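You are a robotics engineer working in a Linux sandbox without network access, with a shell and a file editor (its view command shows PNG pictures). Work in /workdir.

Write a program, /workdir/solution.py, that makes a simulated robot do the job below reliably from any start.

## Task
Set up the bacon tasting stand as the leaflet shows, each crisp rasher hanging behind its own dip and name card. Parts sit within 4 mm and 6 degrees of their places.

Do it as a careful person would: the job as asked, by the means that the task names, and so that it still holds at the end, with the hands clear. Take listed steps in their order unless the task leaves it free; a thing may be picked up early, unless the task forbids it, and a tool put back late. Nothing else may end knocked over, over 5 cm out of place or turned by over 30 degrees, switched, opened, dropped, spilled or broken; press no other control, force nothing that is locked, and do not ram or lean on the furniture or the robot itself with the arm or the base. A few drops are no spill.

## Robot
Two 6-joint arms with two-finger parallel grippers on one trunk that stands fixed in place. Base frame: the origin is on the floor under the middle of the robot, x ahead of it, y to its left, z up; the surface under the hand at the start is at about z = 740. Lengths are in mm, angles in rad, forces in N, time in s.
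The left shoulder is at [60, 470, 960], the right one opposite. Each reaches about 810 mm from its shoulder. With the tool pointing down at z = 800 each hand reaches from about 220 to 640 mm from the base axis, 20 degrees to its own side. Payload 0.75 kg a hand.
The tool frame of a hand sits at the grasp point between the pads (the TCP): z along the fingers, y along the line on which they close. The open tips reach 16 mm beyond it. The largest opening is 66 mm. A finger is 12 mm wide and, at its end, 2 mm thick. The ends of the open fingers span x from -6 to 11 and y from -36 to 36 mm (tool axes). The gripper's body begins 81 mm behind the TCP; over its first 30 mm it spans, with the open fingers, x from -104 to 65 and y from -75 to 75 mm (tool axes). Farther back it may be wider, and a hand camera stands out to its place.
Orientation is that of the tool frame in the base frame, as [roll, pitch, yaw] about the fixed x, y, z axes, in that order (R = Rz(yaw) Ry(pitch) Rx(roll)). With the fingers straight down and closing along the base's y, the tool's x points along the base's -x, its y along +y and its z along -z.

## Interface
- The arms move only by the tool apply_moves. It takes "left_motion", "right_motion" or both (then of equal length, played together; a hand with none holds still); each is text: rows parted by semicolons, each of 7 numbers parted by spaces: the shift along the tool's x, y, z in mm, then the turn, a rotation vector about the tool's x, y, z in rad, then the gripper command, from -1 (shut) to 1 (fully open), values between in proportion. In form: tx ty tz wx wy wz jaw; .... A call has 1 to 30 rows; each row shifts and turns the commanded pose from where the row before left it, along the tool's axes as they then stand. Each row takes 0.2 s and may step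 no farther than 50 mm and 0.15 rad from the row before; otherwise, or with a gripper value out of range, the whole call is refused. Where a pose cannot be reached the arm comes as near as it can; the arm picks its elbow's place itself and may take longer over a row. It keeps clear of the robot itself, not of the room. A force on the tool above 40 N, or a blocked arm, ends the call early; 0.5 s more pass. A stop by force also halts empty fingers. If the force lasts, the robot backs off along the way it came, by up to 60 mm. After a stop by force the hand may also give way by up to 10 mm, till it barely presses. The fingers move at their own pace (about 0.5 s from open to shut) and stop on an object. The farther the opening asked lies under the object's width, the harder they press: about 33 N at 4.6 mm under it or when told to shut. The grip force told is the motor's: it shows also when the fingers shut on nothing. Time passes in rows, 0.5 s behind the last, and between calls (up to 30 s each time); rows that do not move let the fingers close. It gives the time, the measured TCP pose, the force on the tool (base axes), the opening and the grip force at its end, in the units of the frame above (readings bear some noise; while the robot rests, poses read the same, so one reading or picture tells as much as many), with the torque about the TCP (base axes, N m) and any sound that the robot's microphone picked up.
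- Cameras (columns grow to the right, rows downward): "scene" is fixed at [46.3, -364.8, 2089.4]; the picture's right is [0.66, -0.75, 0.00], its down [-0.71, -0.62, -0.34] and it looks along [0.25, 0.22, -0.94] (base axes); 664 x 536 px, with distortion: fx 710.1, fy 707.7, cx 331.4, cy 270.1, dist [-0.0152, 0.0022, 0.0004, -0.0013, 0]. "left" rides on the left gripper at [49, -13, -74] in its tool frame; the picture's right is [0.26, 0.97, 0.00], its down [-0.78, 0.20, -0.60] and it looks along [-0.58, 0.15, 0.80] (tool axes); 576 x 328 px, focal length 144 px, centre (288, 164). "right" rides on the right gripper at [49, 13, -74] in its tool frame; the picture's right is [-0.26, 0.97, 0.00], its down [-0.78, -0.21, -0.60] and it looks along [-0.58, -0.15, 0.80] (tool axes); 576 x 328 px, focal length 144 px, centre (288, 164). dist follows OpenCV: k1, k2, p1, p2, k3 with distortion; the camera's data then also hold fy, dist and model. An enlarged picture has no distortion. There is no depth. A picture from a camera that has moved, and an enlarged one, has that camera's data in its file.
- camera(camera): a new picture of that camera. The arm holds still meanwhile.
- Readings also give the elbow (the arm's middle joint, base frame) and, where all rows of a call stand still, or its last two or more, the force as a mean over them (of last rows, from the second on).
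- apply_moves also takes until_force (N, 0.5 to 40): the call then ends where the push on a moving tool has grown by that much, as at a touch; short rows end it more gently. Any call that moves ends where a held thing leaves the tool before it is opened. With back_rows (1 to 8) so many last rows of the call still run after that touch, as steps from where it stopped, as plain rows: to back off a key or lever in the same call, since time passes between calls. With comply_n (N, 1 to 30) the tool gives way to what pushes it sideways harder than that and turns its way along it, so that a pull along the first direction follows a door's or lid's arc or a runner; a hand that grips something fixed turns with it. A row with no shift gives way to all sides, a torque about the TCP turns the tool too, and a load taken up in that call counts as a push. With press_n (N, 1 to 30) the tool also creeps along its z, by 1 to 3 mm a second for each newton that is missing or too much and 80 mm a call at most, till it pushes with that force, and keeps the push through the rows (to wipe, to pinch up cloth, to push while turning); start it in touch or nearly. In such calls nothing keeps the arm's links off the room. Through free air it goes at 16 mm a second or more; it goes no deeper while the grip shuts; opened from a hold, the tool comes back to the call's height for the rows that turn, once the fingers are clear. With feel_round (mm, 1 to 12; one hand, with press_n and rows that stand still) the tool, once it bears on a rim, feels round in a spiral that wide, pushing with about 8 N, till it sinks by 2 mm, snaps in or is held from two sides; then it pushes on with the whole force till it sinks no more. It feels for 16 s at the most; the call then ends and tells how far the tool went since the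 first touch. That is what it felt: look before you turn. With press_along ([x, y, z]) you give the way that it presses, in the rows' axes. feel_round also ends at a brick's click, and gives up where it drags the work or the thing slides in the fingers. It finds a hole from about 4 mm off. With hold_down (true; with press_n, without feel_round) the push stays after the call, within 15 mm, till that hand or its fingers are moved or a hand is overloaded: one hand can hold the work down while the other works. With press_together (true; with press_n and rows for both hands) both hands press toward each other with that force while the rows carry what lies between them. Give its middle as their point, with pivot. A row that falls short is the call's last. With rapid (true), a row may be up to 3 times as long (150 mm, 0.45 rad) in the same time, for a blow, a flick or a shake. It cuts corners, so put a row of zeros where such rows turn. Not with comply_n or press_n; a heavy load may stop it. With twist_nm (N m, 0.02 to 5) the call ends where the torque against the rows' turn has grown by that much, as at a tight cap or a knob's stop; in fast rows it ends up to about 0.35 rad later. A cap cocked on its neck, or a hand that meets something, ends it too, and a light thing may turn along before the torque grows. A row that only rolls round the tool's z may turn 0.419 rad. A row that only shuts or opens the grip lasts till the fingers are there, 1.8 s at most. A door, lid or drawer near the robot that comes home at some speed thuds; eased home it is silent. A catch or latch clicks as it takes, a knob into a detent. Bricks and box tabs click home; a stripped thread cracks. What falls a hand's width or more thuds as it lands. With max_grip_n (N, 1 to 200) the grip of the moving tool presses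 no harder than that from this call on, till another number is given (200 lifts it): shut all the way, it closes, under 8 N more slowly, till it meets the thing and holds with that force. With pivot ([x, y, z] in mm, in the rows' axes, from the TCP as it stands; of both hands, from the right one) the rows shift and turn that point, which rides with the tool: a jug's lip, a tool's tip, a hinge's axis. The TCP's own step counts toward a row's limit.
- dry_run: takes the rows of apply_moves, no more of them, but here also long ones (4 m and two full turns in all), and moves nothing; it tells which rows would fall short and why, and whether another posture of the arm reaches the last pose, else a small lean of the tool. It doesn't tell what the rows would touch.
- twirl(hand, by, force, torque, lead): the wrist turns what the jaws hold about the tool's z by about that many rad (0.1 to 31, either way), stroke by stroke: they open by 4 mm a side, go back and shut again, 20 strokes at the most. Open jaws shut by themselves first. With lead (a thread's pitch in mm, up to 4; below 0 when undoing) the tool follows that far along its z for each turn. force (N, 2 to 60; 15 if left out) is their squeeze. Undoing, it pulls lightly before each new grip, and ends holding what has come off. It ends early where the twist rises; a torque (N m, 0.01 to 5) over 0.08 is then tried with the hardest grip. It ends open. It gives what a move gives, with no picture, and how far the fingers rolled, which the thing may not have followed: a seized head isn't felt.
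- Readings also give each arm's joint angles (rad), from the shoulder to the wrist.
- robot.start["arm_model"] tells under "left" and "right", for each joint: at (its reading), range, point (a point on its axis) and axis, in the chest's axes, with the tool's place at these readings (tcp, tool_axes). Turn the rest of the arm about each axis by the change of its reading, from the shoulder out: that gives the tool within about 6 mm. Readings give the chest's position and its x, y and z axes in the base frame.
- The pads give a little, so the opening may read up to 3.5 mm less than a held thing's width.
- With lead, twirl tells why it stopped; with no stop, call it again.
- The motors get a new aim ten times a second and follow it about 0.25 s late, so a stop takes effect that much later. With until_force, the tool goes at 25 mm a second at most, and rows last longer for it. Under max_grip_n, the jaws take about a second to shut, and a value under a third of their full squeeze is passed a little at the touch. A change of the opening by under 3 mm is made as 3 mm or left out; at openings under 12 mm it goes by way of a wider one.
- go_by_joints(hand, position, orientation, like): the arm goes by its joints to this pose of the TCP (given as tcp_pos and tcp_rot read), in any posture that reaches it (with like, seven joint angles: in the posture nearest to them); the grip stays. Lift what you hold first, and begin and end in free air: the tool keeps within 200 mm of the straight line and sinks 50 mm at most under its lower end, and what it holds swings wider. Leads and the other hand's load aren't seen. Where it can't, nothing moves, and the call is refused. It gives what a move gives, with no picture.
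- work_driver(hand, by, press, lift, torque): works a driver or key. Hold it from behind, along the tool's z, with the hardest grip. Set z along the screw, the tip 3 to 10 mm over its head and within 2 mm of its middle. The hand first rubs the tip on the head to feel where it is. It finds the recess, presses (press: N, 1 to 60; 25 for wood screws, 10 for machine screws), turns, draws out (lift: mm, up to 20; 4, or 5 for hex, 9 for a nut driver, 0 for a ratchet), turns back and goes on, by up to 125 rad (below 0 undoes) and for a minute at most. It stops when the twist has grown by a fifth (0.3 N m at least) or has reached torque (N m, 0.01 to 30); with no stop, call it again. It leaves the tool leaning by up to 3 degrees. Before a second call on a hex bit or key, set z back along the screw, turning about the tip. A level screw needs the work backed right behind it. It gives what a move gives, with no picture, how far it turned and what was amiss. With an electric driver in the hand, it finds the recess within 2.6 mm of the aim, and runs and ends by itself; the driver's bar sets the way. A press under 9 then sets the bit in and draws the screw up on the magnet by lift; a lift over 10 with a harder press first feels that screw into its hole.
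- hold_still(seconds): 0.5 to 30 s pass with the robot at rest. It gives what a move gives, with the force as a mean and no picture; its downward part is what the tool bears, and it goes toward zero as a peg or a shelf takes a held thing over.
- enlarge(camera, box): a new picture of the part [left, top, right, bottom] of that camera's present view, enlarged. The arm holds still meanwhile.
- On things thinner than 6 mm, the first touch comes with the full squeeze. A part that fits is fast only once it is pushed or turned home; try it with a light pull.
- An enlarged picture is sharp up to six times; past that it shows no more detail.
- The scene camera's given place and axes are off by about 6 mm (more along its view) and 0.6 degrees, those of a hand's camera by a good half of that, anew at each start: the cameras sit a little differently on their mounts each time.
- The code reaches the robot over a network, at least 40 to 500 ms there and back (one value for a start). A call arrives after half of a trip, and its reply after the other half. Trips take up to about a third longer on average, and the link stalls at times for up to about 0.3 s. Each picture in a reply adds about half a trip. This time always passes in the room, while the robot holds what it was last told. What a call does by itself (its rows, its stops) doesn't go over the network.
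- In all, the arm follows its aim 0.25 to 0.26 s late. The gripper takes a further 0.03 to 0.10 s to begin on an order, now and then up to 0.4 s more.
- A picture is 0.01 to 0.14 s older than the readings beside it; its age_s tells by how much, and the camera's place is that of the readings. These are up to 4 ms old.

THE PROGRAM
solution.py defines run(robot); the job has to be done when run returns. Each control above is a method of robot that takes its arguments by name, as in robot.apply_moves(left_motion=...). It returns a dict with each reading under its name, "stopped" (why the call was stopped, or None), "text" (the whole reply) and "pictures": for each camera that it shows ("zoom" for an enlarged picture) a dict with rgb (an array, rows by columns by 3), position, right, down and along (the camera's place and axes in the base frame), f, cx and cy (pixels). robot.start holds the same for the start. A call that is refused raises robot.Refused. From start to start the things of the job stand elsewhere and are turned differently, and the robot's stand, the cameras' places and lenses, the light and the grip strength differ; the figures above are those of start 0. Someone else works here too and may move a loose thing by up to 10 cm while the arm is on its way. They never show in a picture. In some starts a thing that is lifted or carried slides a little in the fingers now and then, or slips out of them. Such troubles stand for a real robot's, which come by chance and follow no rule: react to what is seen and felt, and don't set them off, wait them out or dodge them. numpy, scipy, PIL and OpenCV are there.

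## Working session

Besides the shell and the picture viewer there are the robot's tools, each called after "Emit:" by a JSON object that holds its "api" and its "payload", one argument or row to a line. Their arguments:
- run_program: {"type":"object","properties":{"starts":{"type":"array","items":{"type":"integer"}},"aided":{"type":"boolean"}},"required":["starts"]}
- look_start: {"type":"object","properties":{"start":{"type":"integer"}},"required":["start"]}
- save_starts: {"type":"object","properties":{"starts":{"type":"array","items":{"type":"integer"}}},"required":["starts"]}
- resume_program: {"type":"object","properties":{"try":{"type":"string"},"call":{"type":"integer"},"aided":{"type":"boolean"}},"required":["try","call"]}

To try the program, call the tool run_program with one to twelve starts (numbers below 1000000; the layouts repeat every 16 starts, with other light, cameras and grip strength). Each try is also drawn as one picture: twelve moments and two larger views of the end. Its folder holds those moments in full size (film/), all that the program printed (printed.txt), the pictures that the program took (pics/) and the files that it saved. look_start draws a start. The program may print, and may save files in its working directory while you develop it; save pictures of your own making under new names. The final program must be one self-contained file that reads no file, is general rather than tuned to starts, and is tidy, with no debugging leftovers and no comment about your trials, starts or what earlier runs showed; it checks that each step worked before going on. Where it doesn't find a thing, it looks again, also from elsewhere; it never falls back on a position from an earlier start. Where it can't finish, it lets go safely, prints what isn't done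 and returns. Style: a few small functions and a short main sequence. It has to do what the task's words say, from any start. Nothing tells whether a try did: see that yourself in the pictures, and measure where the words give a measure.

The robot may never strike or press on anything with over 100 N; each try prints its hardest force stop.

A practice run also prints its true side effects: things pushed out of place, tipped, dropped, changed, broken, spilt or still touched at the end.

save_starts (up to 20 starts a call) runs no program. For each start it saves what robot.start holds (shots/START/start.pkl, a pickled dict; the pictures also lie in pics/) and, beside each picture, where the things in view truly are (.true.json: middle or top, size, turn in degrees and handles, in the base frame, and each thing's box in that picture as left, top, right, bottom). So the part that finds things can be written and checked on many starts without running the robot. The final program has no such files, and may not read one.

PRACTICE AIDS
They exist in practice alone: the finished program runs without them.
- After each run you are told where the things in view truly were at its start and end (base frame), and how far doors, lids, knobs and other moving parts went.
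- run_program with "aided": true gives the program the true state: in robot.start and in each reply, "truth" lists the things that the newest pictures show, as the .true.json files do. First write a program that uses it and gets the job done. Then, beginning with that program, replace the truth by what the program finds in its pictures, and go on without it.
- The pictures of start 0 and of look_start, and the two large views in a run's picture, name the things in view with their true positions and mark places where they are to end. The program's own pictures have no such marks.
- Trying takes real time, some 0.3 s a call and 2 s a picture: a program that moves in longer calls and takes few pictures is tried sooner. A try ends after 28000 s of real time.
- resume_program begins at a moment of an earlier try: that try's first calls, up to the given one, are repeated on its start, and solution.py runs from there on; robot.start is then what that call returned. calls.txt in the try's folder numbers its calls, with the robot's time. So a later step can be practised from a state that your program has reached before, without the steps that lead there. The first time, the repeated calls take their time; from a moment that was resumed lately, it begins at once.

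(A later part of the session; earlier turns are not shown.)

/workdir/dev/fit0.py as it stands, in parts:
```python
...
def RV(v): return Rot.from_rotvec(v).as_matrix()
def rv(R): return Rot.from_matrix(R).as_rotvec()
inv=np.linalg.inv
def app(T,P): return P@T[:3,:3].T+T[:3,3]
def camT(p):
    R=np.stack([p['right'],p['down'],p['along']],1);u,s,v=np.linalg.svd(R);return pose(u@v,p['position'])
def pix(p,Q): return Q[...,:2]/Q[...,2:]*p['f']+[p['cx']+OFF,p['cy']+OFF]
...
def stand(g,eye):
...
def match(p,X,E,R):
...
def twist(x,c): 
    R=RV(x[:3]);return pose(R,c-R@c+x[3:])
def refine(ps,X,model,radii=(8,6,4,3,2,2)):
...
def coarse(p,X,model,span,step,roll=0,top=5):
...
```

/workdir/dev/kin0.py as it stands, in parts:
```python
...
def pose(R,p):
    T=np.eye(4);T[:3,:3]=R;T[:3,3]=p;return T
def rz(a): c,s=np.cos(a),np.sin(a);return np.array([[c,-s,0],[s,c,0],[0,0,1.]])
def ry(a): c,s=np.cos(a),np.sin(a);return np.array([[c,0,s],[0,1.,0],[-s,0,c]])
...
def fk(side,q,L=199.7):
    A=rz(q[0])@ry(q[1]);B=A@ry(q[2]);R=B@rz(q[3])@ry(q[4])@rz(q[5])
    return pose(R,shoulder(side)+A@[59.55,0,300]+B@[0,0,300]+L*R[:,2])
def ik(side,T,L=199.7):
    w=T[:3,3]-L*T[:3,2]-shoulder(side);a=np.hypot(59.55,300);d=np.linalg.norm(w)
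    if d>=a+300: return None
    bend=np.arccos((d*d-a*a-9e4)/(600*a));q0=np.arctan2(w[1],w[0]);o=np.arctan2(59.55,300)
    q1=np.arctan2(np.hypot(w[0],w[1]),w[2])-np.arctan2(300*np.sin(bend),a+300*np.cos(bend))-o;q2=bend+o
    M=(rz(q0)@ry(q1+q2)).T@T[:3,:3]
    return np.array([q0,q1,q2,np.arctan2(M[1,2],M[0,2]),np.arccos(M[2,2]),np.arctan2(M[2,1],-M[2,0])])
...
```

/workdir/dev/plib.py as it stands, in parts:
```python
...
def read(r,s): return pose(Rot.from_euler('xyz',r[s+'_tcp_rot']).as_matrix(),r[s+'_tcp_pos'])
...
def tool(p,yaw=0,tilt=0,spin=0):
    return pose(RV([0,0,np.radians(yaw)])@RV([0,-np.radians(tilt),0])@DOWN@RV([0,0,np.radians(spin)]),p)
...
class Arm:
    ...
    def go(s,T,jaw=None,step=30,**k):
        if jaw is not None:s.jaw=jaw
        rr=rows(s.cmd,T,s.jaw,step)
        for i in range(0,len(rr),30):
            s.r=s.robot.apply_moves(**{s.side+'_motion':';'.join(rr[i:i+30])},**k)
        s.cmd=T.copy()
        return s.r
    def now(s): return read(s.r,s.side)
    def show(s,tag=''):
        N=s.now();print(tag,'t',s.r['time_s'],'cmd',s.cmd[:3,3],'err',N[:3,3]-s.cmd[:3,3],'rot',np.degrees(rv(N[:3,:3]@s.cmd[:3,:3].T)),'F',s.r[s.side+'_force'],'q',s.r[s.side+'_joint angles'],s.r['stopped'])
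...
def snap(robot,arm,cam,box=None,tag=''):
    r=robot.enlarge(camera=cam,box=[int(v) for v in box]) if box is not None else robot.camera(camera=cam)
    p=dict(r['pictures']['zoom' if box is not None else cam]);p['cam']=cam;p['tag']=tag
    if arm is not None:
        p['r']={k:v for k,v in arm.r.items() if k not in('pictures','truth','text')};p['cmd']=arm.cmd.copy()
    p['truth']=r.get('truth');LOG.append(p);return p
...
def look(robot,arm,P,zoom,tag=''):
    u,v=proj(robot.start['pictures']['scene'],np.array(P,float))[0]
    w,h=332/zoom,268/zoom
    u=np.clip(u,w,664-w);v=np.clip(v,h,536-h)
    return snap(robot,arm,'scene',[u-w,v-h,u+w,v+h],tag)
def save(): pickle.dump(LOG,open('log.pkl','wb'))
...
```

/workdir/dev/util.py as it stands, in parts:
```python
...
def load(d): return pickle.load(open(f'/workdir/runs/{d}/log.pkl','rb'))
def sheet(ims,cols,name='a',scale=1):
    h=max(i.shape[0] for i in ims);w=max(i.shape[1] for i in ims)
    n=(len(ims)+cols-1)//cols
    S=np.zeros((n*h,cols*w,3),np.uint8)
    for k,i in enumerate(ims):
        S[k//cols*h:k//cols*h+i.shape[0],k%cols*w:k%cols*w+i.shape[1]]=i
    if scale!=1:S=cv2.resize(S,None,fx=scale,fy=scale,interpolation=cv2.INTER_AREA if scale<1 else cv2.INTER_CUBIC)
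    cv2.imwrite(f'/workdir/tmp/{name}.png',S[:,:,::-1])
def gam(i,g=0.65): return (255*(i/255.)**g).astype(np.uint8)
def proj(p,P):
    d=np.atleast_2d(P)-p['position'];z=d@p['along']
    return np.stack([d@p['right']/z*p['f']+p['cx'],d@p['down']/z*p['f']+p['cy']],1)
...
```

Emit:
{"api": "run_program", "payload": {
  "starts": [10,5],
  "aided": true
}}

```text
start 10: the program ran to its end; ended at 281 s after 330 calls; force stops 0; side effects: none; picture: runs/006_start10/film.png
truly, at the start (base frame, mm): walnut tasting stand middle [488.0, -69.0, 758.0], turned -88.0 degrees; brass post middle [362.0, 243.0, 829.0], turned -83.0 degrees; brass post middle [368.0, 189.0, 829.0], turned -83.0 degrees; bacon rail middle [336.0, -130.0, 747.0], turned -88.0 degrees; crisp maple rasher middle [611.0, -419.0, 815.0], turned -8.0 degrees; mustard cup middle [452.0, 319.0, 758.0], turned -40.0 degrees; maple name card middle [599.0, 178.0, 774.0], turned -92.0 degrees; crisp pepper rasher middle [488.0, -401.0, 815.0], turned -8.0 degrees; barbecue sauce cup middle [656.0, -136.0, 758.0], turned -6.0 degrees; pepper name card middle [503.0, 182.0, 774.0], turned -92.0 degrees; crisp chilli rasher middle [672.0, -428.0, 815.0], turned -8.0 degrees; ketchup cup middle [561.0, 288.0, 758.0], turned 43.0 degrees; chilli name card middle [551.0, 180.0, 774.0], turned -92.0 degrees; crisp herb rasher middle [549.0, -410.0, 815.0], turned -8.0 degrees; herb dip cup middle [663.0, 250.0, 758.0], turned -15.0 degrees; herb name card middle [455.0, 184.0, 774.0], turned -92.0 degrees
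truly, at the end (base frame, mm): walnut tasting stand middle [488.0, -69.0, 758.0], turned -88.0 degrees; brass post middle [362.0, 243.0, 829.0], turned -83.0 degrees; brass post middle [368.0, 189.0, 829.0], turned -83.0 degrees; bacon rail middle [336.0, -130.0, 747.0], turned -88.0 degrees; crisp maple rasher middle [611.0, -419.0, 815.0], turned -8.0 degrees; mustard cup middle [452.0, 319.0, 758.0], turned -40.0 degrees; maple name card middle [599.0, 178.0, 774.0], turned -92.0 degrees; crisp pepper rasher middle [488.0, -401.0, 815.0], turned -8.0 degrees; barbecue sauce cup middle [656.0, -136.0, 758.0], turned -6.0 degrees; pepper name card middle [503.0, 182.0, 774.0], turned -92.0 degrees; crisp chilli rasher middle [672.0, -428.0, 815.0], turned -8.0 degrees; ketchup cup middle [561.0, 288.0, 758.0], turned 43.0 degrees; chilli name card middle [551.0, 180.0, 774.0], turned -92.0 degrees; crisp herb rasher middle [549.0, -410.0, 815.0], turned -8.0 degrees; herb dip cup middle [663.0, 250.0, 758.0], turned -15.0 degrees; herb name card middle [455.0, 184.0, 774.0], turned -92.0 degrees

start 5: the program ran to its end; ended at 422 s after 331 calls; force stops 0; side effects: none; picture: runs/006_start5/film.png
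truly, at the start (base frame, mm): walnut tasting stand middle [465.0, -71.0, 758.0], turned -86.0 degrees; brass post middle [271.0, 188.0, 829.0], turned -108.0 degrees; brass post middle [254.0, 136.0, 829.0], turned -108.0 degrees; bacon rail middle [257.0, -144.0, 747.0], turned -88.0 degrees; crisp maple rasher middle [436.0, -437.0, 815.0], turned -9.0 degrees; mustard cup middle [456.0, 317.0, 758.0], turned 114.0 degrees; maple name card middle [488.0, 200.0, 774.0], turned -85.0 degrees; crisp pepper rasher middle [313.0, -417.0, 815.0], turned -9.0 degrees; barbecue sauce cup middle [659.0, 304.0, 758.0], turned -157.0 degrees; pepper name card middle [392.0, 191.0, 774.0], turned -85.0 degrees; crisp chilli rasher middle [497.0, -447.0, 815.0], turned -9.0 degrees; ketchup cup middle [340.0, 294.0, 758.0], turned -67.0 degrees; chilli name card middle [440.0, 196.0, 774.0], turned -85.0 degrees; crisp herb rasher middle [375.0, -427.0, 815.0], turned -9.0 degrees; herb dip cup middle [581.0, 260.0, 758.0], turned 108.0 degrees; herb name card middle [344.0, 186.0, 774.0], turned -85.0 degrees
truly, at the end (base frame, mm): walnut tasting stand middle [465.0, -71.0, 758.0], turned -86.0 degrees; brass post middle [271.0, 188.0, 829.0], turned -108.0 degrees; brass post middle [254.0, 136.0, 829.0], turned -108.0 degrees; bacon rail middle [257.0, -144.0, 747.0], turned -88.0 degrees; crisp maple rasher middle [436.0, -437.0, 815.0], turned -9.0 degrees; mustard cup middle [456.0, 317.0, 758.0], turned 114.0 degrees; maple name card middle [488.0, 200.0, 774.0], turned -85.0 degrees; crisp pepper rasher middle [313.0, -417.0, 815.0], turned -9.0 degrees; barbecue sauce cup middle [659.0, 304.0, 758.0], turned -157.0 degrees; pepper name card middle [392.0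, 191.0, 774.0], turned -85.0 degrees; crisp chilli rasher middle [497.0, -447.0, 815.0], turned -9.0 degrees; ketchup cup middle [340.0, 294.0, 758.0], turned -67.0 degrees; chilli name card middle [440.0, 196.0, 774.0], turned -85.0 degrees; crisp herb rasher middle [375.0, -427.0, 815.0], turned -9.0 degrees; herb dip cup middle [581.0, 260.0, 758.0], turned 108.0 degrees; herb name card middle [344.0, 186.0, 774.0], turned -85.0 degrees
```

```bash
cd /workdir/dev; cat > cal1.py <<'E'
import fit0
from fit0 import *
import sys
g={'H': 21.6, 'wy': -12, 'wr': 24, 'wd': 12.4, 'sx': 168, 'sy': 50.0, 'so': 13.0, 'sc': 9.6, 'cy': -68, 'cz': 31.25, 'cl': 31.05, 'cw': 4.8, 'sz': 36.0, 'wx': 80}
run=sys.argv[1]
L=load(run);t=[t for t in L[0]['truth'] if 'stand' in t['name']][0]
S=pose(RV([0,0,np.radians(t['yaw'])]),[*t['centre'][:2],740]);sets=[]
for i in range(1,len(L),2):
    ps=L[i:i+2];X=inv(camT(ps[0]))@S;model=lambda e:stand(g,e)
    c=coarse(ps[0],X,model,7,.7,6,top=4)
    best=max((refine(ps[:1],x,model) for x in c),key=lambda r:r[1]);best=refine(ps,best[0],model,(4,3,2,2))
    sets.append([ps,best[0],S,best[1:]])
    for p in ps:p.pop('F')
pickle.dump(sets,open(f'../tmp/sets_{run}.pkl','wb'))
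E
(OMP_NUM_THREADS=1 python3 cal1.py 006_start10 & OMP_NUM_THREADS=1 python3 cal1.py 006_start5; wait)
cat > cal2.py <<'E'
from fit0 import *
import kin0
from kin0 import fk,ik,rz,ry,shoulder
def grav(q):
    # lever arms (m) of a unit weight at the hand about each joint
    A=rz(q[0])@ry(q[1]);B=A@ry(q[2]);C=B@rz(q[3]);R=C@ry(q[4])
    e=A@[59.55,0,300];w=e+B@[0,0,300];h=w+90*R[:,2];g=np.array([0,0,-1.])
    t=lambda ax,o,p:np.cross(p-o,g)@ax/1000
    return np.array([t(A[:,1],0,h)+t(A[:,1],0,(e+w)/2)*.7+t(A[:,1],0,e/2)*.8,t(A[:,1],e,h)+t(A[:,1],e,(e+w)/2)*.7,t(B[:,2],w,h),t(C[:,1],w,h)])
for run in('006_start10','006_start5'):
  sets=pickle.load(open(f'../tmp/sets_{run}.pkl','rb'))
  for side in('right','left'):
    D=[]
    for ps,X,S,qual in sets:
        if ps[0]['cam']!=side:continue
        r=ps[0]['r'];T=pose(Rot.from_euler('xyz',r[side+'_tcp_rot']).as_matrix(),r[side+'_tcp_pos'])
        D.append((ik(side,T),inv(T)@camT(ps[0]),S@inv(X),qual,ik(side,ps[0]['cmd'])))
    M=D[0][1]
    def res(x,mode):
        out=[]
        for q,_,Ct,qual,qc in D:
            dq=x[:6].copy()
            if mode>=1:dq[1:5]+=x[15:19]*grav(q)
            if mode>=2:dq+=x[19:25]*np.clip((qc-q-[0,-.005,0,0,0,0])/[.007,.011,.01,.009,.003,.009],-1,1)
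            C=pose(RV([0,0,x[14]]),[x[12],x[13],0])@fk(side,q+dq)@M@twist(x[6:12],np.zeros(3))
            Tp=C@inv(M);Tt=Ct@inv(M)
            out.append(np.r_[Tt[:3,3]-Tp[:3,3],np.degrees(rv(Tt[:3,:3]@Tp[:3,:3].T))*3])
        return np.r_[np.ravel(out),x[:6]*2,x[6:9]*10,x[9:12]/20,x[12:14]/2,x[14]*50,x[15:]]
    for mode in(0,1,2):
        r=least_squares(res,np.zeros(25),args=(mode,),loss='soft_l1');e=r.fun[:6*len(D)].reshape(-1,6)/[1,1,1,3,3,3]
        print(run,side,mode,'mad',np.median(np.abs(e),0)*1.48,'\n  off',np.degrees(r.x[:6]),'cam',np.degrees(r.x[6:9]),r.x[9:12],'k',r.x[15:19]*1000,'bl',r.x[19:]*1000)
        if mode==1 and run.endswith('10'):
            for d,ee in list(zip(D,e))[3:16]:print('    ',ee,d[3][0],d[0])
E
python3 cal2.py
```

```text
006_start10 right 0 mad [1.31 0.48 0.35 0.1  0.27 0.11] 
  off [ 1.31 -0.26  0.79 -4.7  -0.47 -0.69] cam [-0.21 -0.15  0.08] [-2.61 -1.69 -1.34] k [0. 0. 0. 0.] bl [0. 0. 0. 0. 0. 0.]
006_start10 right 1 mad [1.25 0.61 0.41 0.09 0.27 0.1 ] 
  off [ 1.22 -0.97 -1.06 -4.72 -0.51 -0.74] cam [-0.16 -0.12  0.1 ] [-2.6  -2.42 -0.29] k [  7.35  93.91 -11.42  10.72] bl [0. 0. 0. 0. 0. 0.]
     [-2.38  0.17 -0.15 -0.03 -0.48  0.07] 641 [ 0.87  0.17  1.68 -0.14  0.89  0.11]
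     [ 0.54 -0.48  0.17  0.11  0.2  -0.04] 619 [0.67 0.79 0.68 0.   1.7  0.86]
     [-3.11  0.47 -0.81  0.05 -0.58  0.17] 600 [0.89 0.46 1.18 0.22 1.13 0.36]
     [-2.97  0.35 -0.64  0.05 -0.51  0.21] 599 [0.89 0.46 1.18 0.21 1.13 0.35]
     [-3.16  0.72 -0.71  0.02 -0.54  0.22] 596 [0.9  0.43 1.2  0.22 1.13 0.36]
     [ 0.77  0.21  0.27 -0.05  0.37 -0.07] 373 [ 0.7   0.89  0.73  0.    1.53 -0.83]
     [ 0.79  0.51 -0.11 -0.09  0.16 -0.1 ] 496 [ 0.83  0.29  1.48 -0.07  1.22  0.24]
     [ 0.38 -0.89 -0.49  0.04 -0.11  0.16] 636 [ 0.68  0.34  1.69  0.31  0.74 -0.01]
     [-1.34 -0.2   0.09  0.09 -0.14 -0.01] 701 [ 0.82  0.7   0.76 -0.06  1.53  0.39]
     [-1.02 -0.45 -0.19  0.17 -0.03  0.05] 595 [ 0.79  0.68  0.92  0.    1.56 -0.38]
     [ 0.09  0.79  0.11 -0.11  0.04  0.02] 538 [ 0.72  0.69  0.77 -0.04  1.52  1.42]
     [ 0.24  0.42  0.02 -0.05  0.05 -0.06] 508 [ 0.72  0.71  0.75 -0.05  1.53  1.42]
     [-0.32  0.06  0.43  0.    0.02 -0.02] 518 [ 0.71  0.68  0.78 -0.04  1.52  1.42]
006_start10 right 2 mad [1.32 0.57 0.4  0.1  0.26 0.13] 
  off [ 1.21 -1.09 -1.23 -4.7  -0.51 -0.75] cam [-0.17 -0.12  0.1 ] [-2.6  -2.57 -0.11] k [  8.96 102.47 -10.89  16.99] bl [ 0.28 -0.27  0.17  0.61  0.34  0.85]
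006_start10 left 0 mad [2.26 0.48 0.76 0.14 0.48 0.12] 
  off [-0.33 -0.3   0.36  0.37 -0.21 -2.37] cam [-0.02  0.22 -0.03] [ 0.82 -1.17  8.57] k [0. 0. 0. 0.] bl [0. 0. 0. 0. 0. 0.]
006_start10 left 1 mad [2.16 0.47 0.9  0.15 0.49 0.1 ] 
  off [-0.32 -0.55  1.27  0.36 -0.25 -2.35] cam [-0.02  0.22 -0.03] [ 0.88 -1.73  9.21] k [  3.4  -38.47  31.13  93.58] bl [0. 0. 0. 0. 0. 0.]
     [-0.28  0.19 -0.57  0.06 -0.34  0.01] 583 [-0.96  0.5   1.38  0.01  0.83 -0.76]
     [-1.   -0.01 -0.49  0.15 -0.22 -0.05] 541 [-0.95  0.59  1.    0.02  1.38  0.91]
     [ 2.09  0.59  0.58 -0.02  0.48 -0.  ] 377 [-0.76  0.93  0.76 -0.18  1.06  0.53]
     [ 1.74  0.55  0.63 -0.04  0.38 -0.01] 362 [-0.76  0.95  0.77 -0.18  1.04  0.51]
     [ 2.13  0.1   0.19 -0.03  0.46 -0.05] 366 [-0.76  0.92  0.77 -0.17  1.06  0.52]
     [13.94  0.07 -3.71 -0.75  1.57 -0.21] 469 [-0.89  0.11  1.82  0.11  0.78  0.23]
     [-0.92 -0.38 -0.86  0.15 -0.29 -0.01] 733 [-0.94  0.44  1.33  0.02  0.92 -0.12]
     [ 0.25  0.   -0.49  0.05  0.09 -0.17] 647 [-0.85  0.59  0.99 -0.13  1.14  0.56]
     [ 0.42 -0.31  1.1   0.04  0.11  0.05] 639 [-0.73  0.46  1.21 -0.04  1.05  1.28]
     [-0.94  0.32  0.8   0.14 -0.3   0.14] 589 [-0.78  0.14  1.78 -0.1   0.79  0.82]
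     [-1.4   0.97  1.08  0.08 -0.38  0.22] 535 [-0.73  0.    1.95 -0.15  0.77  1.41]
     [13.83 -0.07 -7.36 -1.06  0.99 -0.6 ] 410 [-0.74  0.01  1.95 -0.15  0.76  1.4 ]
     [-1.11  0.79  1.53  0.1  -0.33  0.18] 524 [-0.73 -0.    1.97 -0.14  0.76  1.41]
006_start10 left 2 mad [2.16 0.49 0.91 0.16 0.51 0.09] 
  off [-0.33 -0.56  1.49  0.36 -0.24 -2.35] cam [-0.03  0.22 -0.03] [ 0.92 -1.82  9.25] k [  3.8  -48.54  27.64 113.15] bl [ 0.29  0.46 -0.25  0.25 -0.39 -0.03]
006_start5 right 0 mad [1.09 0.45 0.22 0.1  0.37 0.07] 
  off [-2.04 -0.31  0.34  1.62  3.48  0.41] cam [-0.78 -0.14  0.07] [-1.69 -0.37 -0.48] k [0. 0. 0. 0.] bl [0. 0. 0. 0. 0. 0.]
006_start5 right 1 mad [0.96 0.39 0.28 0.09 0.35 0.07] 
  off [-2.16 -1.11  0.3   1.62  3.47  0.42] cam [-0.77 -0.12  0.08] [-1.61 -1.22  0.72] k [ 9.07 15.   68.05 47.02] bl [0. 0. 0. 0. 0. 0.]
006_start5 right 2 mad [0.86 0.4  0.21 0.09 0.33 0.08] 
  off [-2.2  -1.22  0.12  1.69  3.46  0.38] cam [-0.75 -0.13  0.07] [-1.57 -1.36  0.81] k [10.21 25.78 67.98 45.64] bl [ 0.04 -0.22  0.17  1.96 -0.21  1.1 ]
006_start5 left 0 mad [2.12 0.23 0.45 0.14 0.41 0.04] 
  off [-0.21 -0.08 -0.02 -1.18 -1.18  0.  ] cam [-0.09 -0.03 -0.03] [0.12 5.35 0.58] k [0. 0. 0. 0.] bl [0. 0. 0. 0. 0. 0.]
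006_start5 left 1 mad [1.94 0.27 0.48 0.17 0.33 0.04] 
  off [-0.15 -0.67  1.33 -1.19 -1.27  0.05] cam [-0.08 -0.04 -0.04] [0.2  4.64 1.27] k [  7.45 -47.31  -7.03  78.57] bl [0. 0. 0. 0. 0. 0.]
006_start5 left 2 mad [1.77 0.31 0.47 0.16 0.34 0.08] 
  off [-0.15 -0.7   1.43 -1.18 -1.3   0.04] cam [-0.08 -0.03 -0.04] [0.2  4.67 1.06] k [  7.47 -48.74   9.25  74.18] bl [ 1.25  0.14  0.36  0.32  0.3  -0.79]
```

```bash
cd /workdir/dev; python3 - <<'E'
import json,collections
z=collections.defaultdict(set)
for s in range(16):
    for t in json.load(open(f'../shots/{s}/pics/000_scene.true.json'))['things']: z[t['name']].add(tuple(t['size']+t['foot_top_z']))
for k,v in z.items():print(k,v)
E
cat > cal3.py <<'E'
import fit0
from fit0 import *
from kin0 import fk,ik,rz,ry,shoulder
exec(open('cal2.py').read().split('for run in')[0])
g={'H': 21.6, 'wy': -12, 'wr': 24, 'wd': 12.4, 'sx': 168, 'sy': 50.0, 'so': 13.0, 'sc': 9.6, 'cy': -68, 'cz': 31.25, 'cl': 31.05, 'cw': 4.8, 'sz': 36.0, 'wx': 80}
for run in('006_start10','006_start5'):
  sets=pickle.load(open(f'../tmp/sets_{run}.pkl','rb'))
  for side in('right','left'):
    D=[]
    for ps,X,S,qual in sets:
        if ps[0]['cam']!=side:continue
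        r=ps[0]['r'];T=pose(Rot.from_euler('xyz',r[side+'_tcp_rot']).as_matrix(),r[side+'_tcp_pos'])
        E=stand(g,inv(X)[:3,3]);ms=[]
        for p in ps:
            m=match(p,X,E,2);ms.append((p,E[m[2],:3],m[0][m[2]],m[1][m[2]]))
        D.append((ik(side,T),inv(T)@camT(ps[0]),S,ms,X))
    M=D[0][1]
    def res(x,mode):
        out=[]
        for q,_,S,ms,X in D:
            dq=x[:6].copy()
            if mode>=1:dq[1:5]+=x[15:19]*grav(q)
            C=pose(RV([0,0,x[14]]),[x[12],x[13],0])@fk(side,q+dq)@M@twist(x[6:12],np.zeros(3))
            Y=inv(C)@S if mode>=0 else X
            for p,P,u,n in ms:
                Q=app(Y,P);v=pix(p,Q)
                if mode>=2:v=v+x[19:21]+Q[:,:2]/Q[:,2:]*p['f']*x[21]
                out.append(np.sum((v-u)*n,1))
        return np.r_[np.concatenate(out),x[:6]*2,x[6:9]*10,x[9:12]/20,x[12:14]/2,x[14]*50,x[15:]]
    x=np.zeros(22);print('free',np.median(np.abs(res(x,-1))))
    for mode in(0,1,2):
        r=least_squares(res,x,args=(mode,),loss='cauchy',f_scale=3,x_scale='jac',max_nfev=10)
        r=least_squares(res,r.x,args=(mode,),loss='cauchy',f_scale=.5,x_scale='jac',max_nfev=20);x=r.x
        print(run,side,mode,'med %.3f'%np.median(np.abs(r.fun)),'off',np.degrees(r.x[:6]),'cam',np.degrees(r.x[6:9]),r.x[9:12],'k',r.x[15:19]*1000,'px',r.x[19:]*[1,1,100])
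E
python3 cal3.py
```

```text
walnut tasting stand {(380.0, 170.0, 36.0, 740.0, 776.0)}
brass post {(14.0, 14.0, 171.0, 744.0, 915.0)}
bacon rail {(358.0, 20.0, 14.0, 740.0, 754.0)}
crisp maple rasher {(30.0, 34.0, 88.0, 771.0, 859.0)}
mustard cup {(46.0, 46.0, 36.0, 740.0, 776.0)}
maple name card {(56.0, 2.0, 44.0, 752.0, 796.0)}
crisp pepper rasher {(30.0, 34.0, 88.0, 771.0, 859.0)}
barbecue sauce cup {(46.0, 46.0, 36.0, 740.0, 776.0)}
pepper name card {(56.0, 2.0, 44.0, 752.0, 796.0)}
crisp chilli rasher {(30.0, 34.0, 88.0, 771.0, 859.0)}
ketchup cup {(46.0, 46.0, 36.0, 740.0, 776.0)}
chilli name card {(56.0, 2.0, 44.0, 752.0, 796.0)}
crisp herb rasher {(30.0, 34.0, 88.0, 771.0, 859.0)}
herb dip cup {(46.0, 46.0, 36.0, 740.0, 776.0)}
herb name card {(56.0, 2.0, 44.0, 752.0, 796.0)}
free 0.3359173650760203
006_start10 right 0 med 0.424 off [ 1.12  0.01  0.33 -4.33 -0.12 -0.73] cam [-0.09 -0.09  0.11] [-2.71 -0.85 -1.32] k [0. 0. 0. 0.] px [0. 0. 0.]
006_start10 right 1 med 0.421 off [ 1.09 -0.08  0.56 -4.33 -0.19 -0.75] cam [-0.05 -0.1   0.09] [-2.61 -0.41 -1.62] k [  1.87  -6.6  -51.04  -3.03] px [0. 0. 0.]
006_start10 right 2 med 0.391 off [ 1.11  0.02  0.49 -4.33 -0.22 -0.75] cam [ 0.04 -0.11  0.1 ] [-2.57 -0.27 -1.13] k [  0.75  -3.83 -70.99 -18.64] px [ 0.02 -0.51 -0.3 ]
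free 0.31424162506726216
006_start10 left 0 med 0.395 off [ 0.05  0.04 -0.03 -0.06  0.   -2.35] cam [0.13 0.23 0.02] [0.12 0.59 7.43] k [0. 0. 0. 0.] px [0. 0. 0.]
006_start10 left 1 med 0.392 off [ 0.06 -0.46  0.37 -0.04 -0.1  -2.39] cam [0.15 0.22 0.05] [0.04 0.07 8.32] k [ 4.51 -4.24 27.74 21.33] px [0. 0. 0.]
006_start10 left 2 med 0.366 off [ 0.05 -0.1   0.21 -0.03 -0.06 -2.39] cam [0.24 0.23 0.04] [-0.02  0.8   8.28] k [ 1.59 -4.56  1.51 -6.91] px [-0.03 -0.4  -0.32]
free 0.2758342967841001
006_start5 right 0 med 0.367 off [-0.91 -0.18  0.17  1.49  3.53  0.55] cam [-0.76 -0.06  0.17] [-2.35  0.01 -0.76] k [0. 0. 0. 0.] px [0. 0. 0.]
006_start5 right 1 med 0.362 off [-1.89 -0.07  0.36  1.49  3.57  0.54] cam [-0.74 -0.08  0.18] [-2.32 -0.14 -0.34] k [ -1.4  -14.5   14.29  33.52] px [0. 0. 0.]
006_start5 right 2 med 0.350 off [-1.88  0.05  0.27  1.49  3.55  0.55] cam [-0.66 -0.07  0.17] [-2.37  0.14 -0.09] k [ -2.22 -12.32  -9.75  14.59] px [-0.02 -0.36 -0.27]
free 0.21177580084435133
006_start5 left 0 med 0.277 off [-0.01 -0.   -0.05 -1.32 -1.08 -0.06] cam [-0.1  -0.   -0.05] [ 0.11  5.82 -0.34] k [0. 0. 0. 0.] px [0. 0. 0.]
006_start5 left 1 med 0.276 off [-0.   -0.38  0.6  -1.31 -1.14 -0.1 ] cam [-0.08 -0.01 -0.02] [0.03 5.24 0.59] k [  3.61 -21.    32.03  49.88] px [0. 0. 0.]
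006_start5 left 2 med 0.264 off [-0.01 -0.17  0.48 -1.31 -1.12 -0.12] cam [-0.04 -0.01  0.  ] [0.01 5.6  0.68] k [  1.92 -19.61  11.66  30.12] px [ 0.03 -0.25 -0.24]
```

```bash
cd /workdir; (cat dev/plib.py; sed '/^if __name__/,$d' dev/kin0.py) > solution.py; cat >> solution.py <<'E'
def run(robot):
    a=Arm(robot,'right');b=Arm(robot,'left')
    a.go(tool([300,-620,1050]));b.go(tool([300,600,1050]))
    S=robot.start;sc=S['pictures']['scene']
    # leaflet panels
    for box in([1010-664,160,1110-664,241],[950-664,140,1050-664,221],[1000-664,10,1100-664,91]):
        pass
    for box in([285,70,395,159],[330,80,440,169],[230,60,340,149],[230,0,340,89],[290,0,400,89]):
        snap(robot,a,'scene',box,'leaf')
    a.go(tool([420,-200,1100]))
    for spin,jaw in((0,1),(0,-1),(90,-1),(90,1),(180,1)):
        T=tool([330,60,1100],65,88,spin)
        a.go(T,jaw);a.go(T,jaw);a.go(T,jaw);a.show()
        look(robot,a,T[:3,3]-75*T[:3,2],3,'grip')
        look(robot,a,T[:3,3]-25*T[:3,2],6,'grip')
    a.go(tool([420,-200,1100]))
    a.go(tool([560,-200,950],0,30))
    for jaw in(1,.3,-.4,-1):
        a.go(a.cmd,jaw);a.go(a.cmd,jaw);a.go(a.cmd,jaw);print(a.r['right_finger_gap'])
        snap(robot,a,'right',None,'fing');snap(robot,a,'right',[0,0,576,328],'fing');snap(robot,a,'right',[192,100,384,209],'fing')
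    snap(robot,a,'right',[100,20,196,75],'conv');snap(robot,a,'right',[330,50,426,105],'conv')
    save()
E
```

```text
(no output)
```

Emit:
{"api": "run_program", "payload": {
  "starts": [10]
}}

```text
start 10: the program ran to its end; ended at 48 s after 61 calls; force stops 0; side effects: none; picture: runs/007_start10/film.png
truly, at the start (base frame, mm): walnut tasting stand middle [488.0, -69.0, 758.0], turned -88.0 degrees; brass post middle [362.0, 243.0, 829.0], turned -83.0 degrees; brass post middle [368.0, 189.0, 829.0], turned -83.0 degrees; bacon rail middle [336.0, -130.0, 747.0], turned -88.0 degrees; crisp maple rasher middle [611.0, -419.0, 815.0], turned -8.0 degrees; mustard cup middle [452.0, 319.0, 758.0], turned -40.0 degrees; maple name card middle [599.0, 178.0, 774.0], turned -92.0 degrees; crisp pepper rasher middle [488.0, -401.0, 815.0], turned -8.0 degrees; barbecue sauce cup middle [656.0, -136.0, 758.0], turned -6.0 degrees; pepper name card middle [503.0, 182.0, 774.0], turned -92.0 degrees; crisp chilli rasher middle [672.0, -428.0, 815.0], turned -8.0 degrees; ketchup cup middle [561.0, 288.0, 758.0], turned 43.0 degrees; chilli name card middle [551.0, 180.0, 774.0], turned -92.0 degrees; crisp herb rasher middle [549.0, -410.0, 815.0], turned -8.0 degrees; herb dip cup middle [663.0, 250.0, 758.0], turned -15.0 degrees; herb name card middle [455.0, 184.0, 774.0], turned -92.0 degrees
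truly, at the end (base frame, mm): walnut tasting stand middle [488.0, -69.0, 758.0], turned -88.0 degrees; brass post middle [362.0, 243.0, 829.0], turned -83.0 degrees; brass post middle [368.0, 189.0, 829.0], turned -83.0 degrees; bacon rail middle [336.0, -130.0, 747.0], turned -88.0 degrees; crisp maple rasher middle [611.0, -419.0, 815.0], turned -8.0 degrees; mustard cup middle [452.0, 319.0, 758.0], turned -40.0 degrees; maple name card middle [599.0, 178.0, 774.0], turned -92.0 degrees; crisp pepper rasher middle [488.0, -401.0, 815.0], turned -8.0 degrees; barbecue sauce cup middle [656.0, -136.0, 758.0], turned -6.0 degrees; pepper name card middle [503.0, 182.0, 774.0], turned -92.0 degrees; crisp chilli rasher middle [672.0, -428.0, 815.0], turned -8.0 degrees; ketchup cup middle [561.0, 288.0, 758.0], turned 43.0 degrees; chilli name card middle [551.0, 180.0, 774.0], turned -92.0 degrees; crisp herb rasher middle [549.0, -410.0, 815.0], turned -8.0 degrees; herb dip cup middle [663.0, 250.0, 758.0], turned -15.0 degrees; herb name card middle [455.0, 184.0, 774.0], turned -92.0 degrees
 t 16.1 cmd [ 330.   60. 1100.] err [ 21.7 -56.2   5.6] rot [-10.09  15.63 -10.95] F [-0.2, 0.8, 1.6] q [1.044, 0.068, 0.0, 1.792, -1.126, 0.079, 1.299] None
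 t 19.1 cmd [ 330.   60. 1100.] err [ 21.1 -56.1   4.6] rot [-10.07  16.   -10.84] F [0.6, -0.9, 1.5] q [1.045, 0.07, 0.0, 1.794, -1.087, 0.077, 1.267] None
 t 24.3 cmd [ 330.   60. 1100.] err [ 20.1 -55.4   3.8] rot [-10.26  15.78 -10.54] F [0.1, 0.9, 2.2] q [1.045, 0.07, 0.0, 1.796, -1.115, 0.072, 2.859] None
 t 27.3 cmd [ 330.   60. 1100.] err [ 21.1 -55.9   4.1] rot [-10.08  15.6  -10.92] F [0.1, -1.1, 1.2] q [1.045, 0.07, 0.0, 1.798, -1.203, 0.075, 2.946] None
 t 31.1 cmd [ 330.   60. 1100.] err [ 18.6 -55.9  -1.1] rot [-38.46 -34.19   1.67] F [-2.3, -9.1, 0.0] q [1.044, 0.072, 0.0, 1.796, -0.778, 0.075, 3.075] None
66.0
42.9
20.0
0.0
```

```bash
cd /workdir/dev; python3 - <<'E'
from fit0 import *
L=load('007_start10')
print([(i,p['tag']) for i,p in enumerate(L)])
sheet([gam(L[i]['rgb'][60:500],.6) for i in (0,2)],2,'a')
# gripper rectified in the tool's xz and yz planes
def toolrect(p,plane,s=3):
    r=p['r'];T=pose(Rot.from_euler('xyz',r['right_tcp_rot']).as_matrix(),r['right_tcp_pos'])
    A,Z=np.meshgrid(np.arange(-130,110,1/s),np.arange(-210,40,1/s));P=np.zeros((*A.shape,3));P[...,plane]=A;P[...,2]=Z
    uv=proj(p,app(T,P.reshape(-1,3))).astype(np.float32).reshape(*A.shape,2)
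    im=gam(cv2.remap(p['rgb'],uv[...,0],uv[...,1],cv2.INTER_CUBIC),.5)
    for a in range(-120,110,20):
        for z in range(-200,40,20):cv2.circle(im,(int((a+130)*s),int((z+210)*s)),2,(0,255,255) if a and z else (255,0,255),-1)
    print(inv(T)[:3]@[*p['position'],1])
    return im
sheet([toolrect(L[5],1,2.2),toolrect(L[7],1,2.2),toolrect(L[9],0,2.2)],3,'b')
# pixel convention
base=L[24]['rgb'].astype(np.float32).mean(2);full=L[25]['rgb'].astype(np.float32).mean(2)
print('camera vs full',cv2.phaseCorrelate(base,full)[0],L[24]['cx'],L[24]['cy'],L[25]['cx'],L[25]['cy'],L[25]['f'])
for i in(26,27,28):
    p=L[i];k=p['f']/L[25]['f'];g=cv2.GaussianBlur(p['rgb'].astype(np.float32).mean(2),(0,0),k*.7)
    def r(x):
        U,V=np.meshgrid(np.arange(576.),np.arange(328.))
        u=(U+.5-288)*k*(1+x[2])+p['cx']-.5+x[0]*k;v=(V+.5-164)*k*(1+x[2])+p['cy']-.5+x[1]*k
        u0=(U+.5-288)*k+p['cx'];v0=(V+.5-164)*k+p['cy'];m=(u0>20)&(u0<556)&(v0>20)&(v0<308)
        from scipy.ndimage import map_coordinates
        return map_coordinates(g,[v[m],u[m]],order=1)*x[3]+x[4]-full[m]
    print(i,k,p['cx'],p['cy'],least_squares(r,[0,0,0,1,0],x_scale='jac').x)
E
```

```text
[(0, 'leaf'), (1, 'leaf'), (2, 'leaf'), (3, 'leaf'), (4, 'leaf'), (5, 'grip'), (6, 'grip'), (7, 'grip'), (8, 'grip'), (9, 'grip'), (10, 'grip'), (11, 'grip'), (12, 'grip'), (13, 'grip'), (14, 'grip'), (15, 'fing'), (16, 'fing'), (17, 'fing'), (18, 'fing'), (19, 'fing'), (20, 'fing'), (21, 'fing'), (22, 'fing'), (23, 'fing'), (24, 'fing'), (25, 'fing'), (26, 'fing'), (27, 'conv'), (28, 'conv')]
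[-645.11  122.88 -343.54]
[-644.49  126.79 -345.28]
[ 123.37  645.7  -345.89]
camera vs full (-0.013008239585644787, 0.0006813572175303761) 288.0 164.0 288.0 164.0 144.4
26 3.0 288.0 192.5 [-0.02 -0.16  0.    0.86 -1.35]
27 5.96398891966759 1122.9 858.8 [ 0.01 -0.01  0.    0.85 13.41]
28 5.96398891966759 -248.7 679.9 [-0.    0.   -0.    0.91 10.07]
```

View /workdir/tmp/a.png

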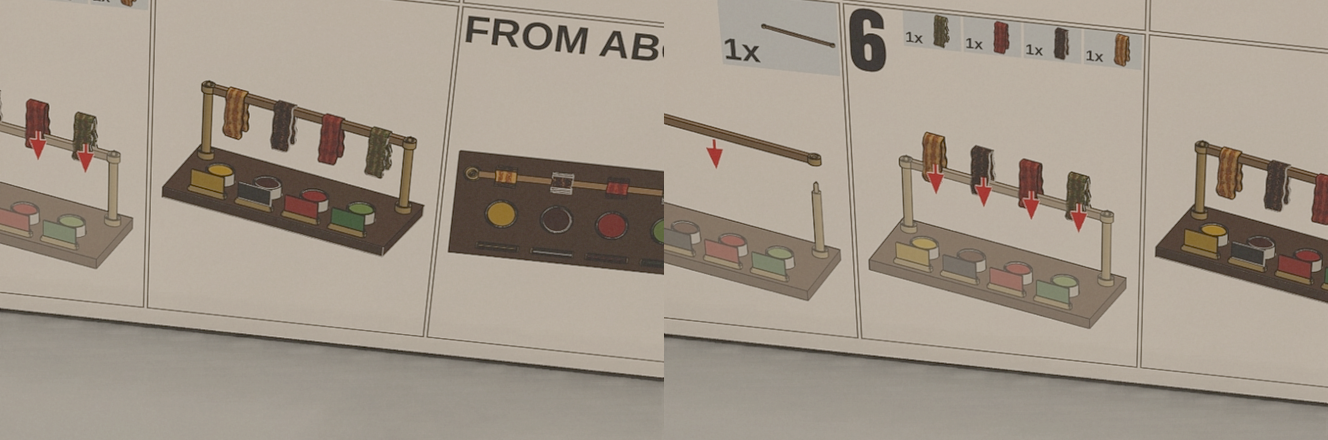

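View /workdir/tmp/b.png

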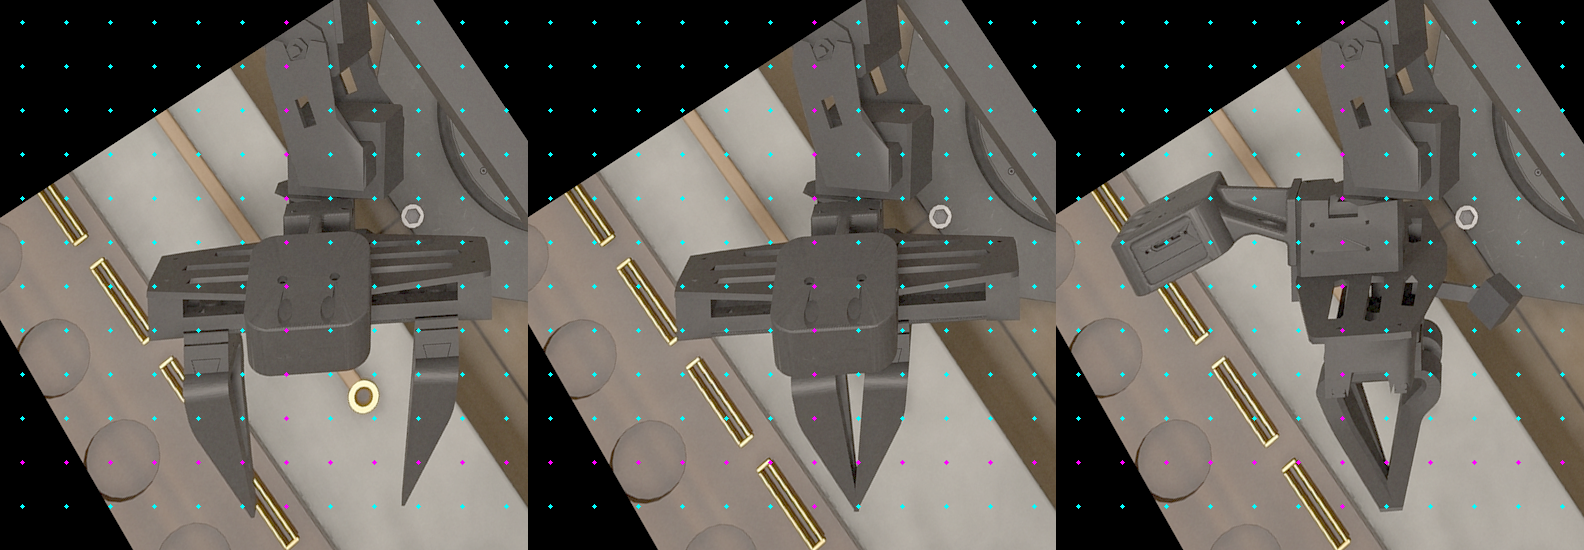

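```bash
cd /workdir; python3 - <<'E'
import pickle
L=pickle.load(open('runs/007_start10/log.pkl','rb'));print(L[-1]['cmd'][:3,3],L[-1]['r']['right_tcp_pos'],L[-1]['r']['right_tcp_rot'])
E
cat dev/plib.py > solution.py; sed '/^if __name__/,$d' dev/kin0.py >> solution.py; cat >> solution.py <<'E'
np.set_printoptions(precision=1)
BAND=np.array([.007,.011,.010,.009,.003,.009])
class A2(Arm):
    def init(s):
        s.lag=np.array([-BAND,BAND])*.8
    def q(s): return ik(s.side,s.now())
    def fine(s,T,n=5,tag=''):
        g=ik(s.side,T);out=[]
        for i in range(n):
            e=g-s.q();act=np.abs(e)>np.array([.4,.4,.5,1,.7,2])*1e-3;d=(e>0).astype(int)
            c=np.where(act,g+s.lag[d,range(6)],g+s.lag.mean(0))
            s.go(fk(s.side,c),step=15)
            s.lag[d,range(6)]=np.where(act,c-s.q(),s.lag[d,range(6)])
            out.append(s.now()[:3,3]-T[:3,3])
        print(tag,' '.join(str(o) for o in out),(s.lag*1000).round().astype(int).tolist())
def run(robot):
    a=A2(robot,'right');a.init()
    rng=np.random.default_rng(0)
    for base in (tool([420,-200,900]),tool([520,-130,900],30,20)):
        a.go(base);a.fine(base,5,'base')
        T=base.copy()
        for i in range(5):
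            T[:3,3]+=rng.normal(size=3)*1.5;a.fine(T,4,'jog')
        for i in range(4):
            T[2,3]-=6;a.fine(T,1,'down')
        a.go(a.cmd);print('rest',a.now()[:3,3]-T[:3,3])
        a.r=robot.hold_still(seconds=5);print('rest',a.now()[:3,3]-T[:3,3])
    T=tool([450,-250,950],20,10)
    r=robot.go_by_joints(hand='right',position=list(T[:3,3]),orientation=list(Rot.from_matrix(T[:3,:3]).as_euler('xyz')))
    print(r['text']);a.r=r;a.cmd=T;a.show('gbj');a.go(T);a.show('zero')
    a.fine(T,3,'after')
    T[:3,3]+=[20,20,-20];a.fine(T,3,'after');T[:3,3]-=[20,20,-20];a.fine(T,3,'after')
    T=a.now()
    r=robot.go_by_joints(hand='right',position=list(T[:3,3]),orientation=list(Rot.from_matrix(T[:3,:3]).as_euler('xyz')))
    a.r=r;a.cmd=T;a.show('gbj')
E
```

```text
[ 560. -200.  950.] [534.3, -156.3, 1107.0] [2.74, 0.74, 2.356]
```

Emit:
{"api": "run_program", "payload": {
  "starts": [10],
  "aided": true
}}

```text
start 10: the program ran to its end; ended at 74 s after 76 calls; force stops 0; side effects: none; picture: runs/008_start10/film.png
truly, at the start (base frame, mm): walnut tasting stand middle [488.0, -69.0, 758.0], turned -88.0 degrees; brass post middle [362.0, 243.0, 829.0], turned -83.0 degrees; brass post middle [368.0, 189.0, 829.0], turned -83.0 degrees; bacon rail middle [336.0, -130.0, 747.0], turned -88.0 degrees; crisp maple rasher middle [611.0, -419.0, 815.0], turned -8.0 degrees; mustard cup middle [452.0, 319.0, 758.0], turned -40.0 degrees; maple name card middle [599.0, 178.0, 774.0], turned -92.0 degrees; crisp pepper rasher middle [488.0, -401.0, 815.0], turned -8.0 degrees; barbecue sauce cup middle [656.0, -136.0, 758.0], turned -6.0 degrees; pepper name card middle [503.0, 182.0, 774.0], turned -92.0 degrees; crisp chilli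 rasher middle [672.0, -428.0, 815.0], turned -8.0 degrees; ketchup cup middle [561.0, 288.0, 758.0], turned 43.0 degrees; chilli name card middle [551.0, 180.0, 774.0], turned -92.0 degrees; crisp herb rasher middle [549.0, -410.0, 815.0], turned -8.0 degrees; herb dip cup middle [663.0, 250.0, 758.0], turned -15.0 degrees; herb name card middle [455.0, 184.0, 774.0], turned -92.0 degrees
truly, at the end (base frame, mm): walnut tasting stand middle [488.0, -69.0, 758.0], turned -88.0 degrees; brass post middle [362.0, 243.0, 829.0], turned -83.0 degrees; brass post middle [368.0, 189.0, 829.0], turned -83.0 degrees; bacon rail middle [336.0, -130.0, 747.0], turned -88.0 degrees; crisp maple rasher middle [611.0, -419.0, 815.0], turned -8.0 degrees; mustard cup middle [452.0, 319.0, 758.0], turned -40.0 degrees; maple name card middle [599.0, 178.0, 774.0], turned -92.0 degrees; crisp pepper rasher middle [488.0, -401.0, 815.0], turned -8.0 degrees; barbecue sauce cup middle [656.0, -136.0, 758.0], turned -6.0 degrees; pepper name card middle [503.0, 182.0, 774.0], turned -92.0 degrees; crisp chilli rasher middle [672.0, -428.0, 815.0], turned -8.0 degrees; ketchup cup middle [561.0, 288.0, 758.0], turned 43.0 degrees; chilli name card middle [551.0, 180.0, 774.0], turned -92.0 degrees; crisp herb rasher middle [549.0, -410.0, 815.0], turned -8.0 degrees; herb dip cup middle [663.0, 250.0, 758.0], turned -15.0 degrees; herb name card middle [455.0, 184.0, 774.0], turned -92.0 degrees
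.5 -1.3 -1. ] [-0.5 -0.5 -1.1] [0.3 0.9 1.4] [[-4, -18, -5, -10, -9, -5], [6, 9, 8, -4, 7, 6]]
jog [ 0.4  1.1 -1.5] [-1.7 -2.9 -3.2] [ 0.6 -1.   0.7] [-0.3  1.1 -1.4] [[-2, -23, -4, -9, -3, 0], [5, 6, 8, -4, -6, 8]]
jog [-0.4  0.1 -1.8] [-0.3  0.3 -1.4] [ 0.5 -0.5  2.7] [0.8 0.9 2.1] [[-2, -24, -2, -5, -4, 0], [5, 6, 14, -6, -9, 7]]
jog [-0.2  0.4 -1.6] [-0.7 -0.6 -1.7] [-0.3 -0.2  1. ] [ 0.  -0.3  0.9] [[-1, -22, -9, -9, -4, 4], [7, 8, 9, -6, 0, 9]]
jog [-1.1  0.5 -1. ] [0.8 0.2 0.1] [ 0.2 -0.6 -0.9] [-0.5 -1.  -1.3] [[-1, -27, -10, -6, -14, -2], [6, 7, 12, -3, 4, 2]]
jog [0.6 1.1 1.5] [-0.9  0.2  0. ] [-0.6 -0.2  0.1] [0.5 0.8 0.8] [[-2, -24, -6, -6, -9, -3], [6, 5, 13, -3, -6, 3]]
down [-0.5 -0.1 -0.6] [[-3, -24, -6, -6, -3, -3], [6, 8, 7, -3, -6, 3]]
down [-0.1  0.7 -0.3] [[-3, -24, -6, -6, -3, -3], [6, 6, 8, -3, -6, 3]]
down [-0.4  0.4 -0.7] [[-3, -24, -6, -9, -4, -3], [6, 5, 9, -3, -6, 6]]
down [-0.1  0.8  0. ] [[-3, -24, -6, -15, -4, -3], [6, 4, 10, -3, -6, 12]]
rest [-0.1  0.8 -0.3]
rest [-0.4  0.1 -2. ]
time_s: 64.2
left_tcp_pos: [356.9, 217.4, 1041.6]
left_tcp_rot: [3.131, -0.016, 3.138]
left_force: [0.1, -0.7, -0.3]
left_ft_torque: [0.0, 0.02, 0.02]
left_finger_gap: 66.0
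left_grasp_force: 0.1
left_joint angles: [0.703, 0.117, 0.0, 1.487, 0.003, 1.557, 0.698]
left_elbow: [132.0, 408.8, 1250.8]
right_tcp_pos: [449.6, -248.7, 936.8]
right_tcp_rot: [-3.136, 0.148, -2.78]
right_force: [9.5, 5.9, -2.0]
right_ft_torque: [-0.01, -0.14, 0.12]
right_finger_gap: 66.0
right_grasp_force: 0.0
right_joint angles: [0.529, 0.265, 0.0, 1.642, -0.033, 1.089, 0.182]
right_elbow: [177.9, -401.1, 1233.8]
chest position: [-0.0, 0.0, 960.0]
chest axes: [[1.0, 0.0, 0.0], [0.0, 1.0, 0.0], [0.0, 0.0, 1.0]]
gbj t 64.2 cmd [ 450. -250.  950.] err [ -0.4   1.3 -13.2] rot [-0.8  1.3  0.7] F [9.5, 5.9, -2.0] q [0.529, 0.265, 0.0, 1.642, -0.033, 1.089, 0.182] None
zero t 65.0 cmd [ 450. -250.  950.] err [ -1.1   0.8 -13.4] rot [-0.8  1.4  0.7] F [11.0, 6.6, -0.2] q [0.529, 0.264, 0.0, 1.646, -0.033, 1.089, 0.182] None
after [ 0.7 -0.4 -4. ] [ 0.  -1.4 -1. ] [-0.1  1.  -0.6] [[-4, -32, -13, -15, -4, -4], [4, 4, 10, 2, -1, 7]]
after [-1.6 -3.  -7.2] [2.7 1.4 3. ] [-3.6 -2.1 -5.8] [[-4, -31, -22, -2, 6, 0], [3, -6, 0, 2, -1, 1]]
after [0.1 0.6 1.4] [-2.4 -2.  -0.2] [1.  0.4 0.6] [[-3, -30, -17, -1, -8, 1], [3, -7, 1, -1, -3, 1]]
gbj t 74.4 cmd [ 451.  -249.6  950.6] err [-0.3  0.  -3.3] rot [-0.1  0.2 -0. ] F [1.8, 1.3, 4.4] q [0.527, 0.243, 0.0, 1.644, -0.037, 1.087, 0.194] None
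```

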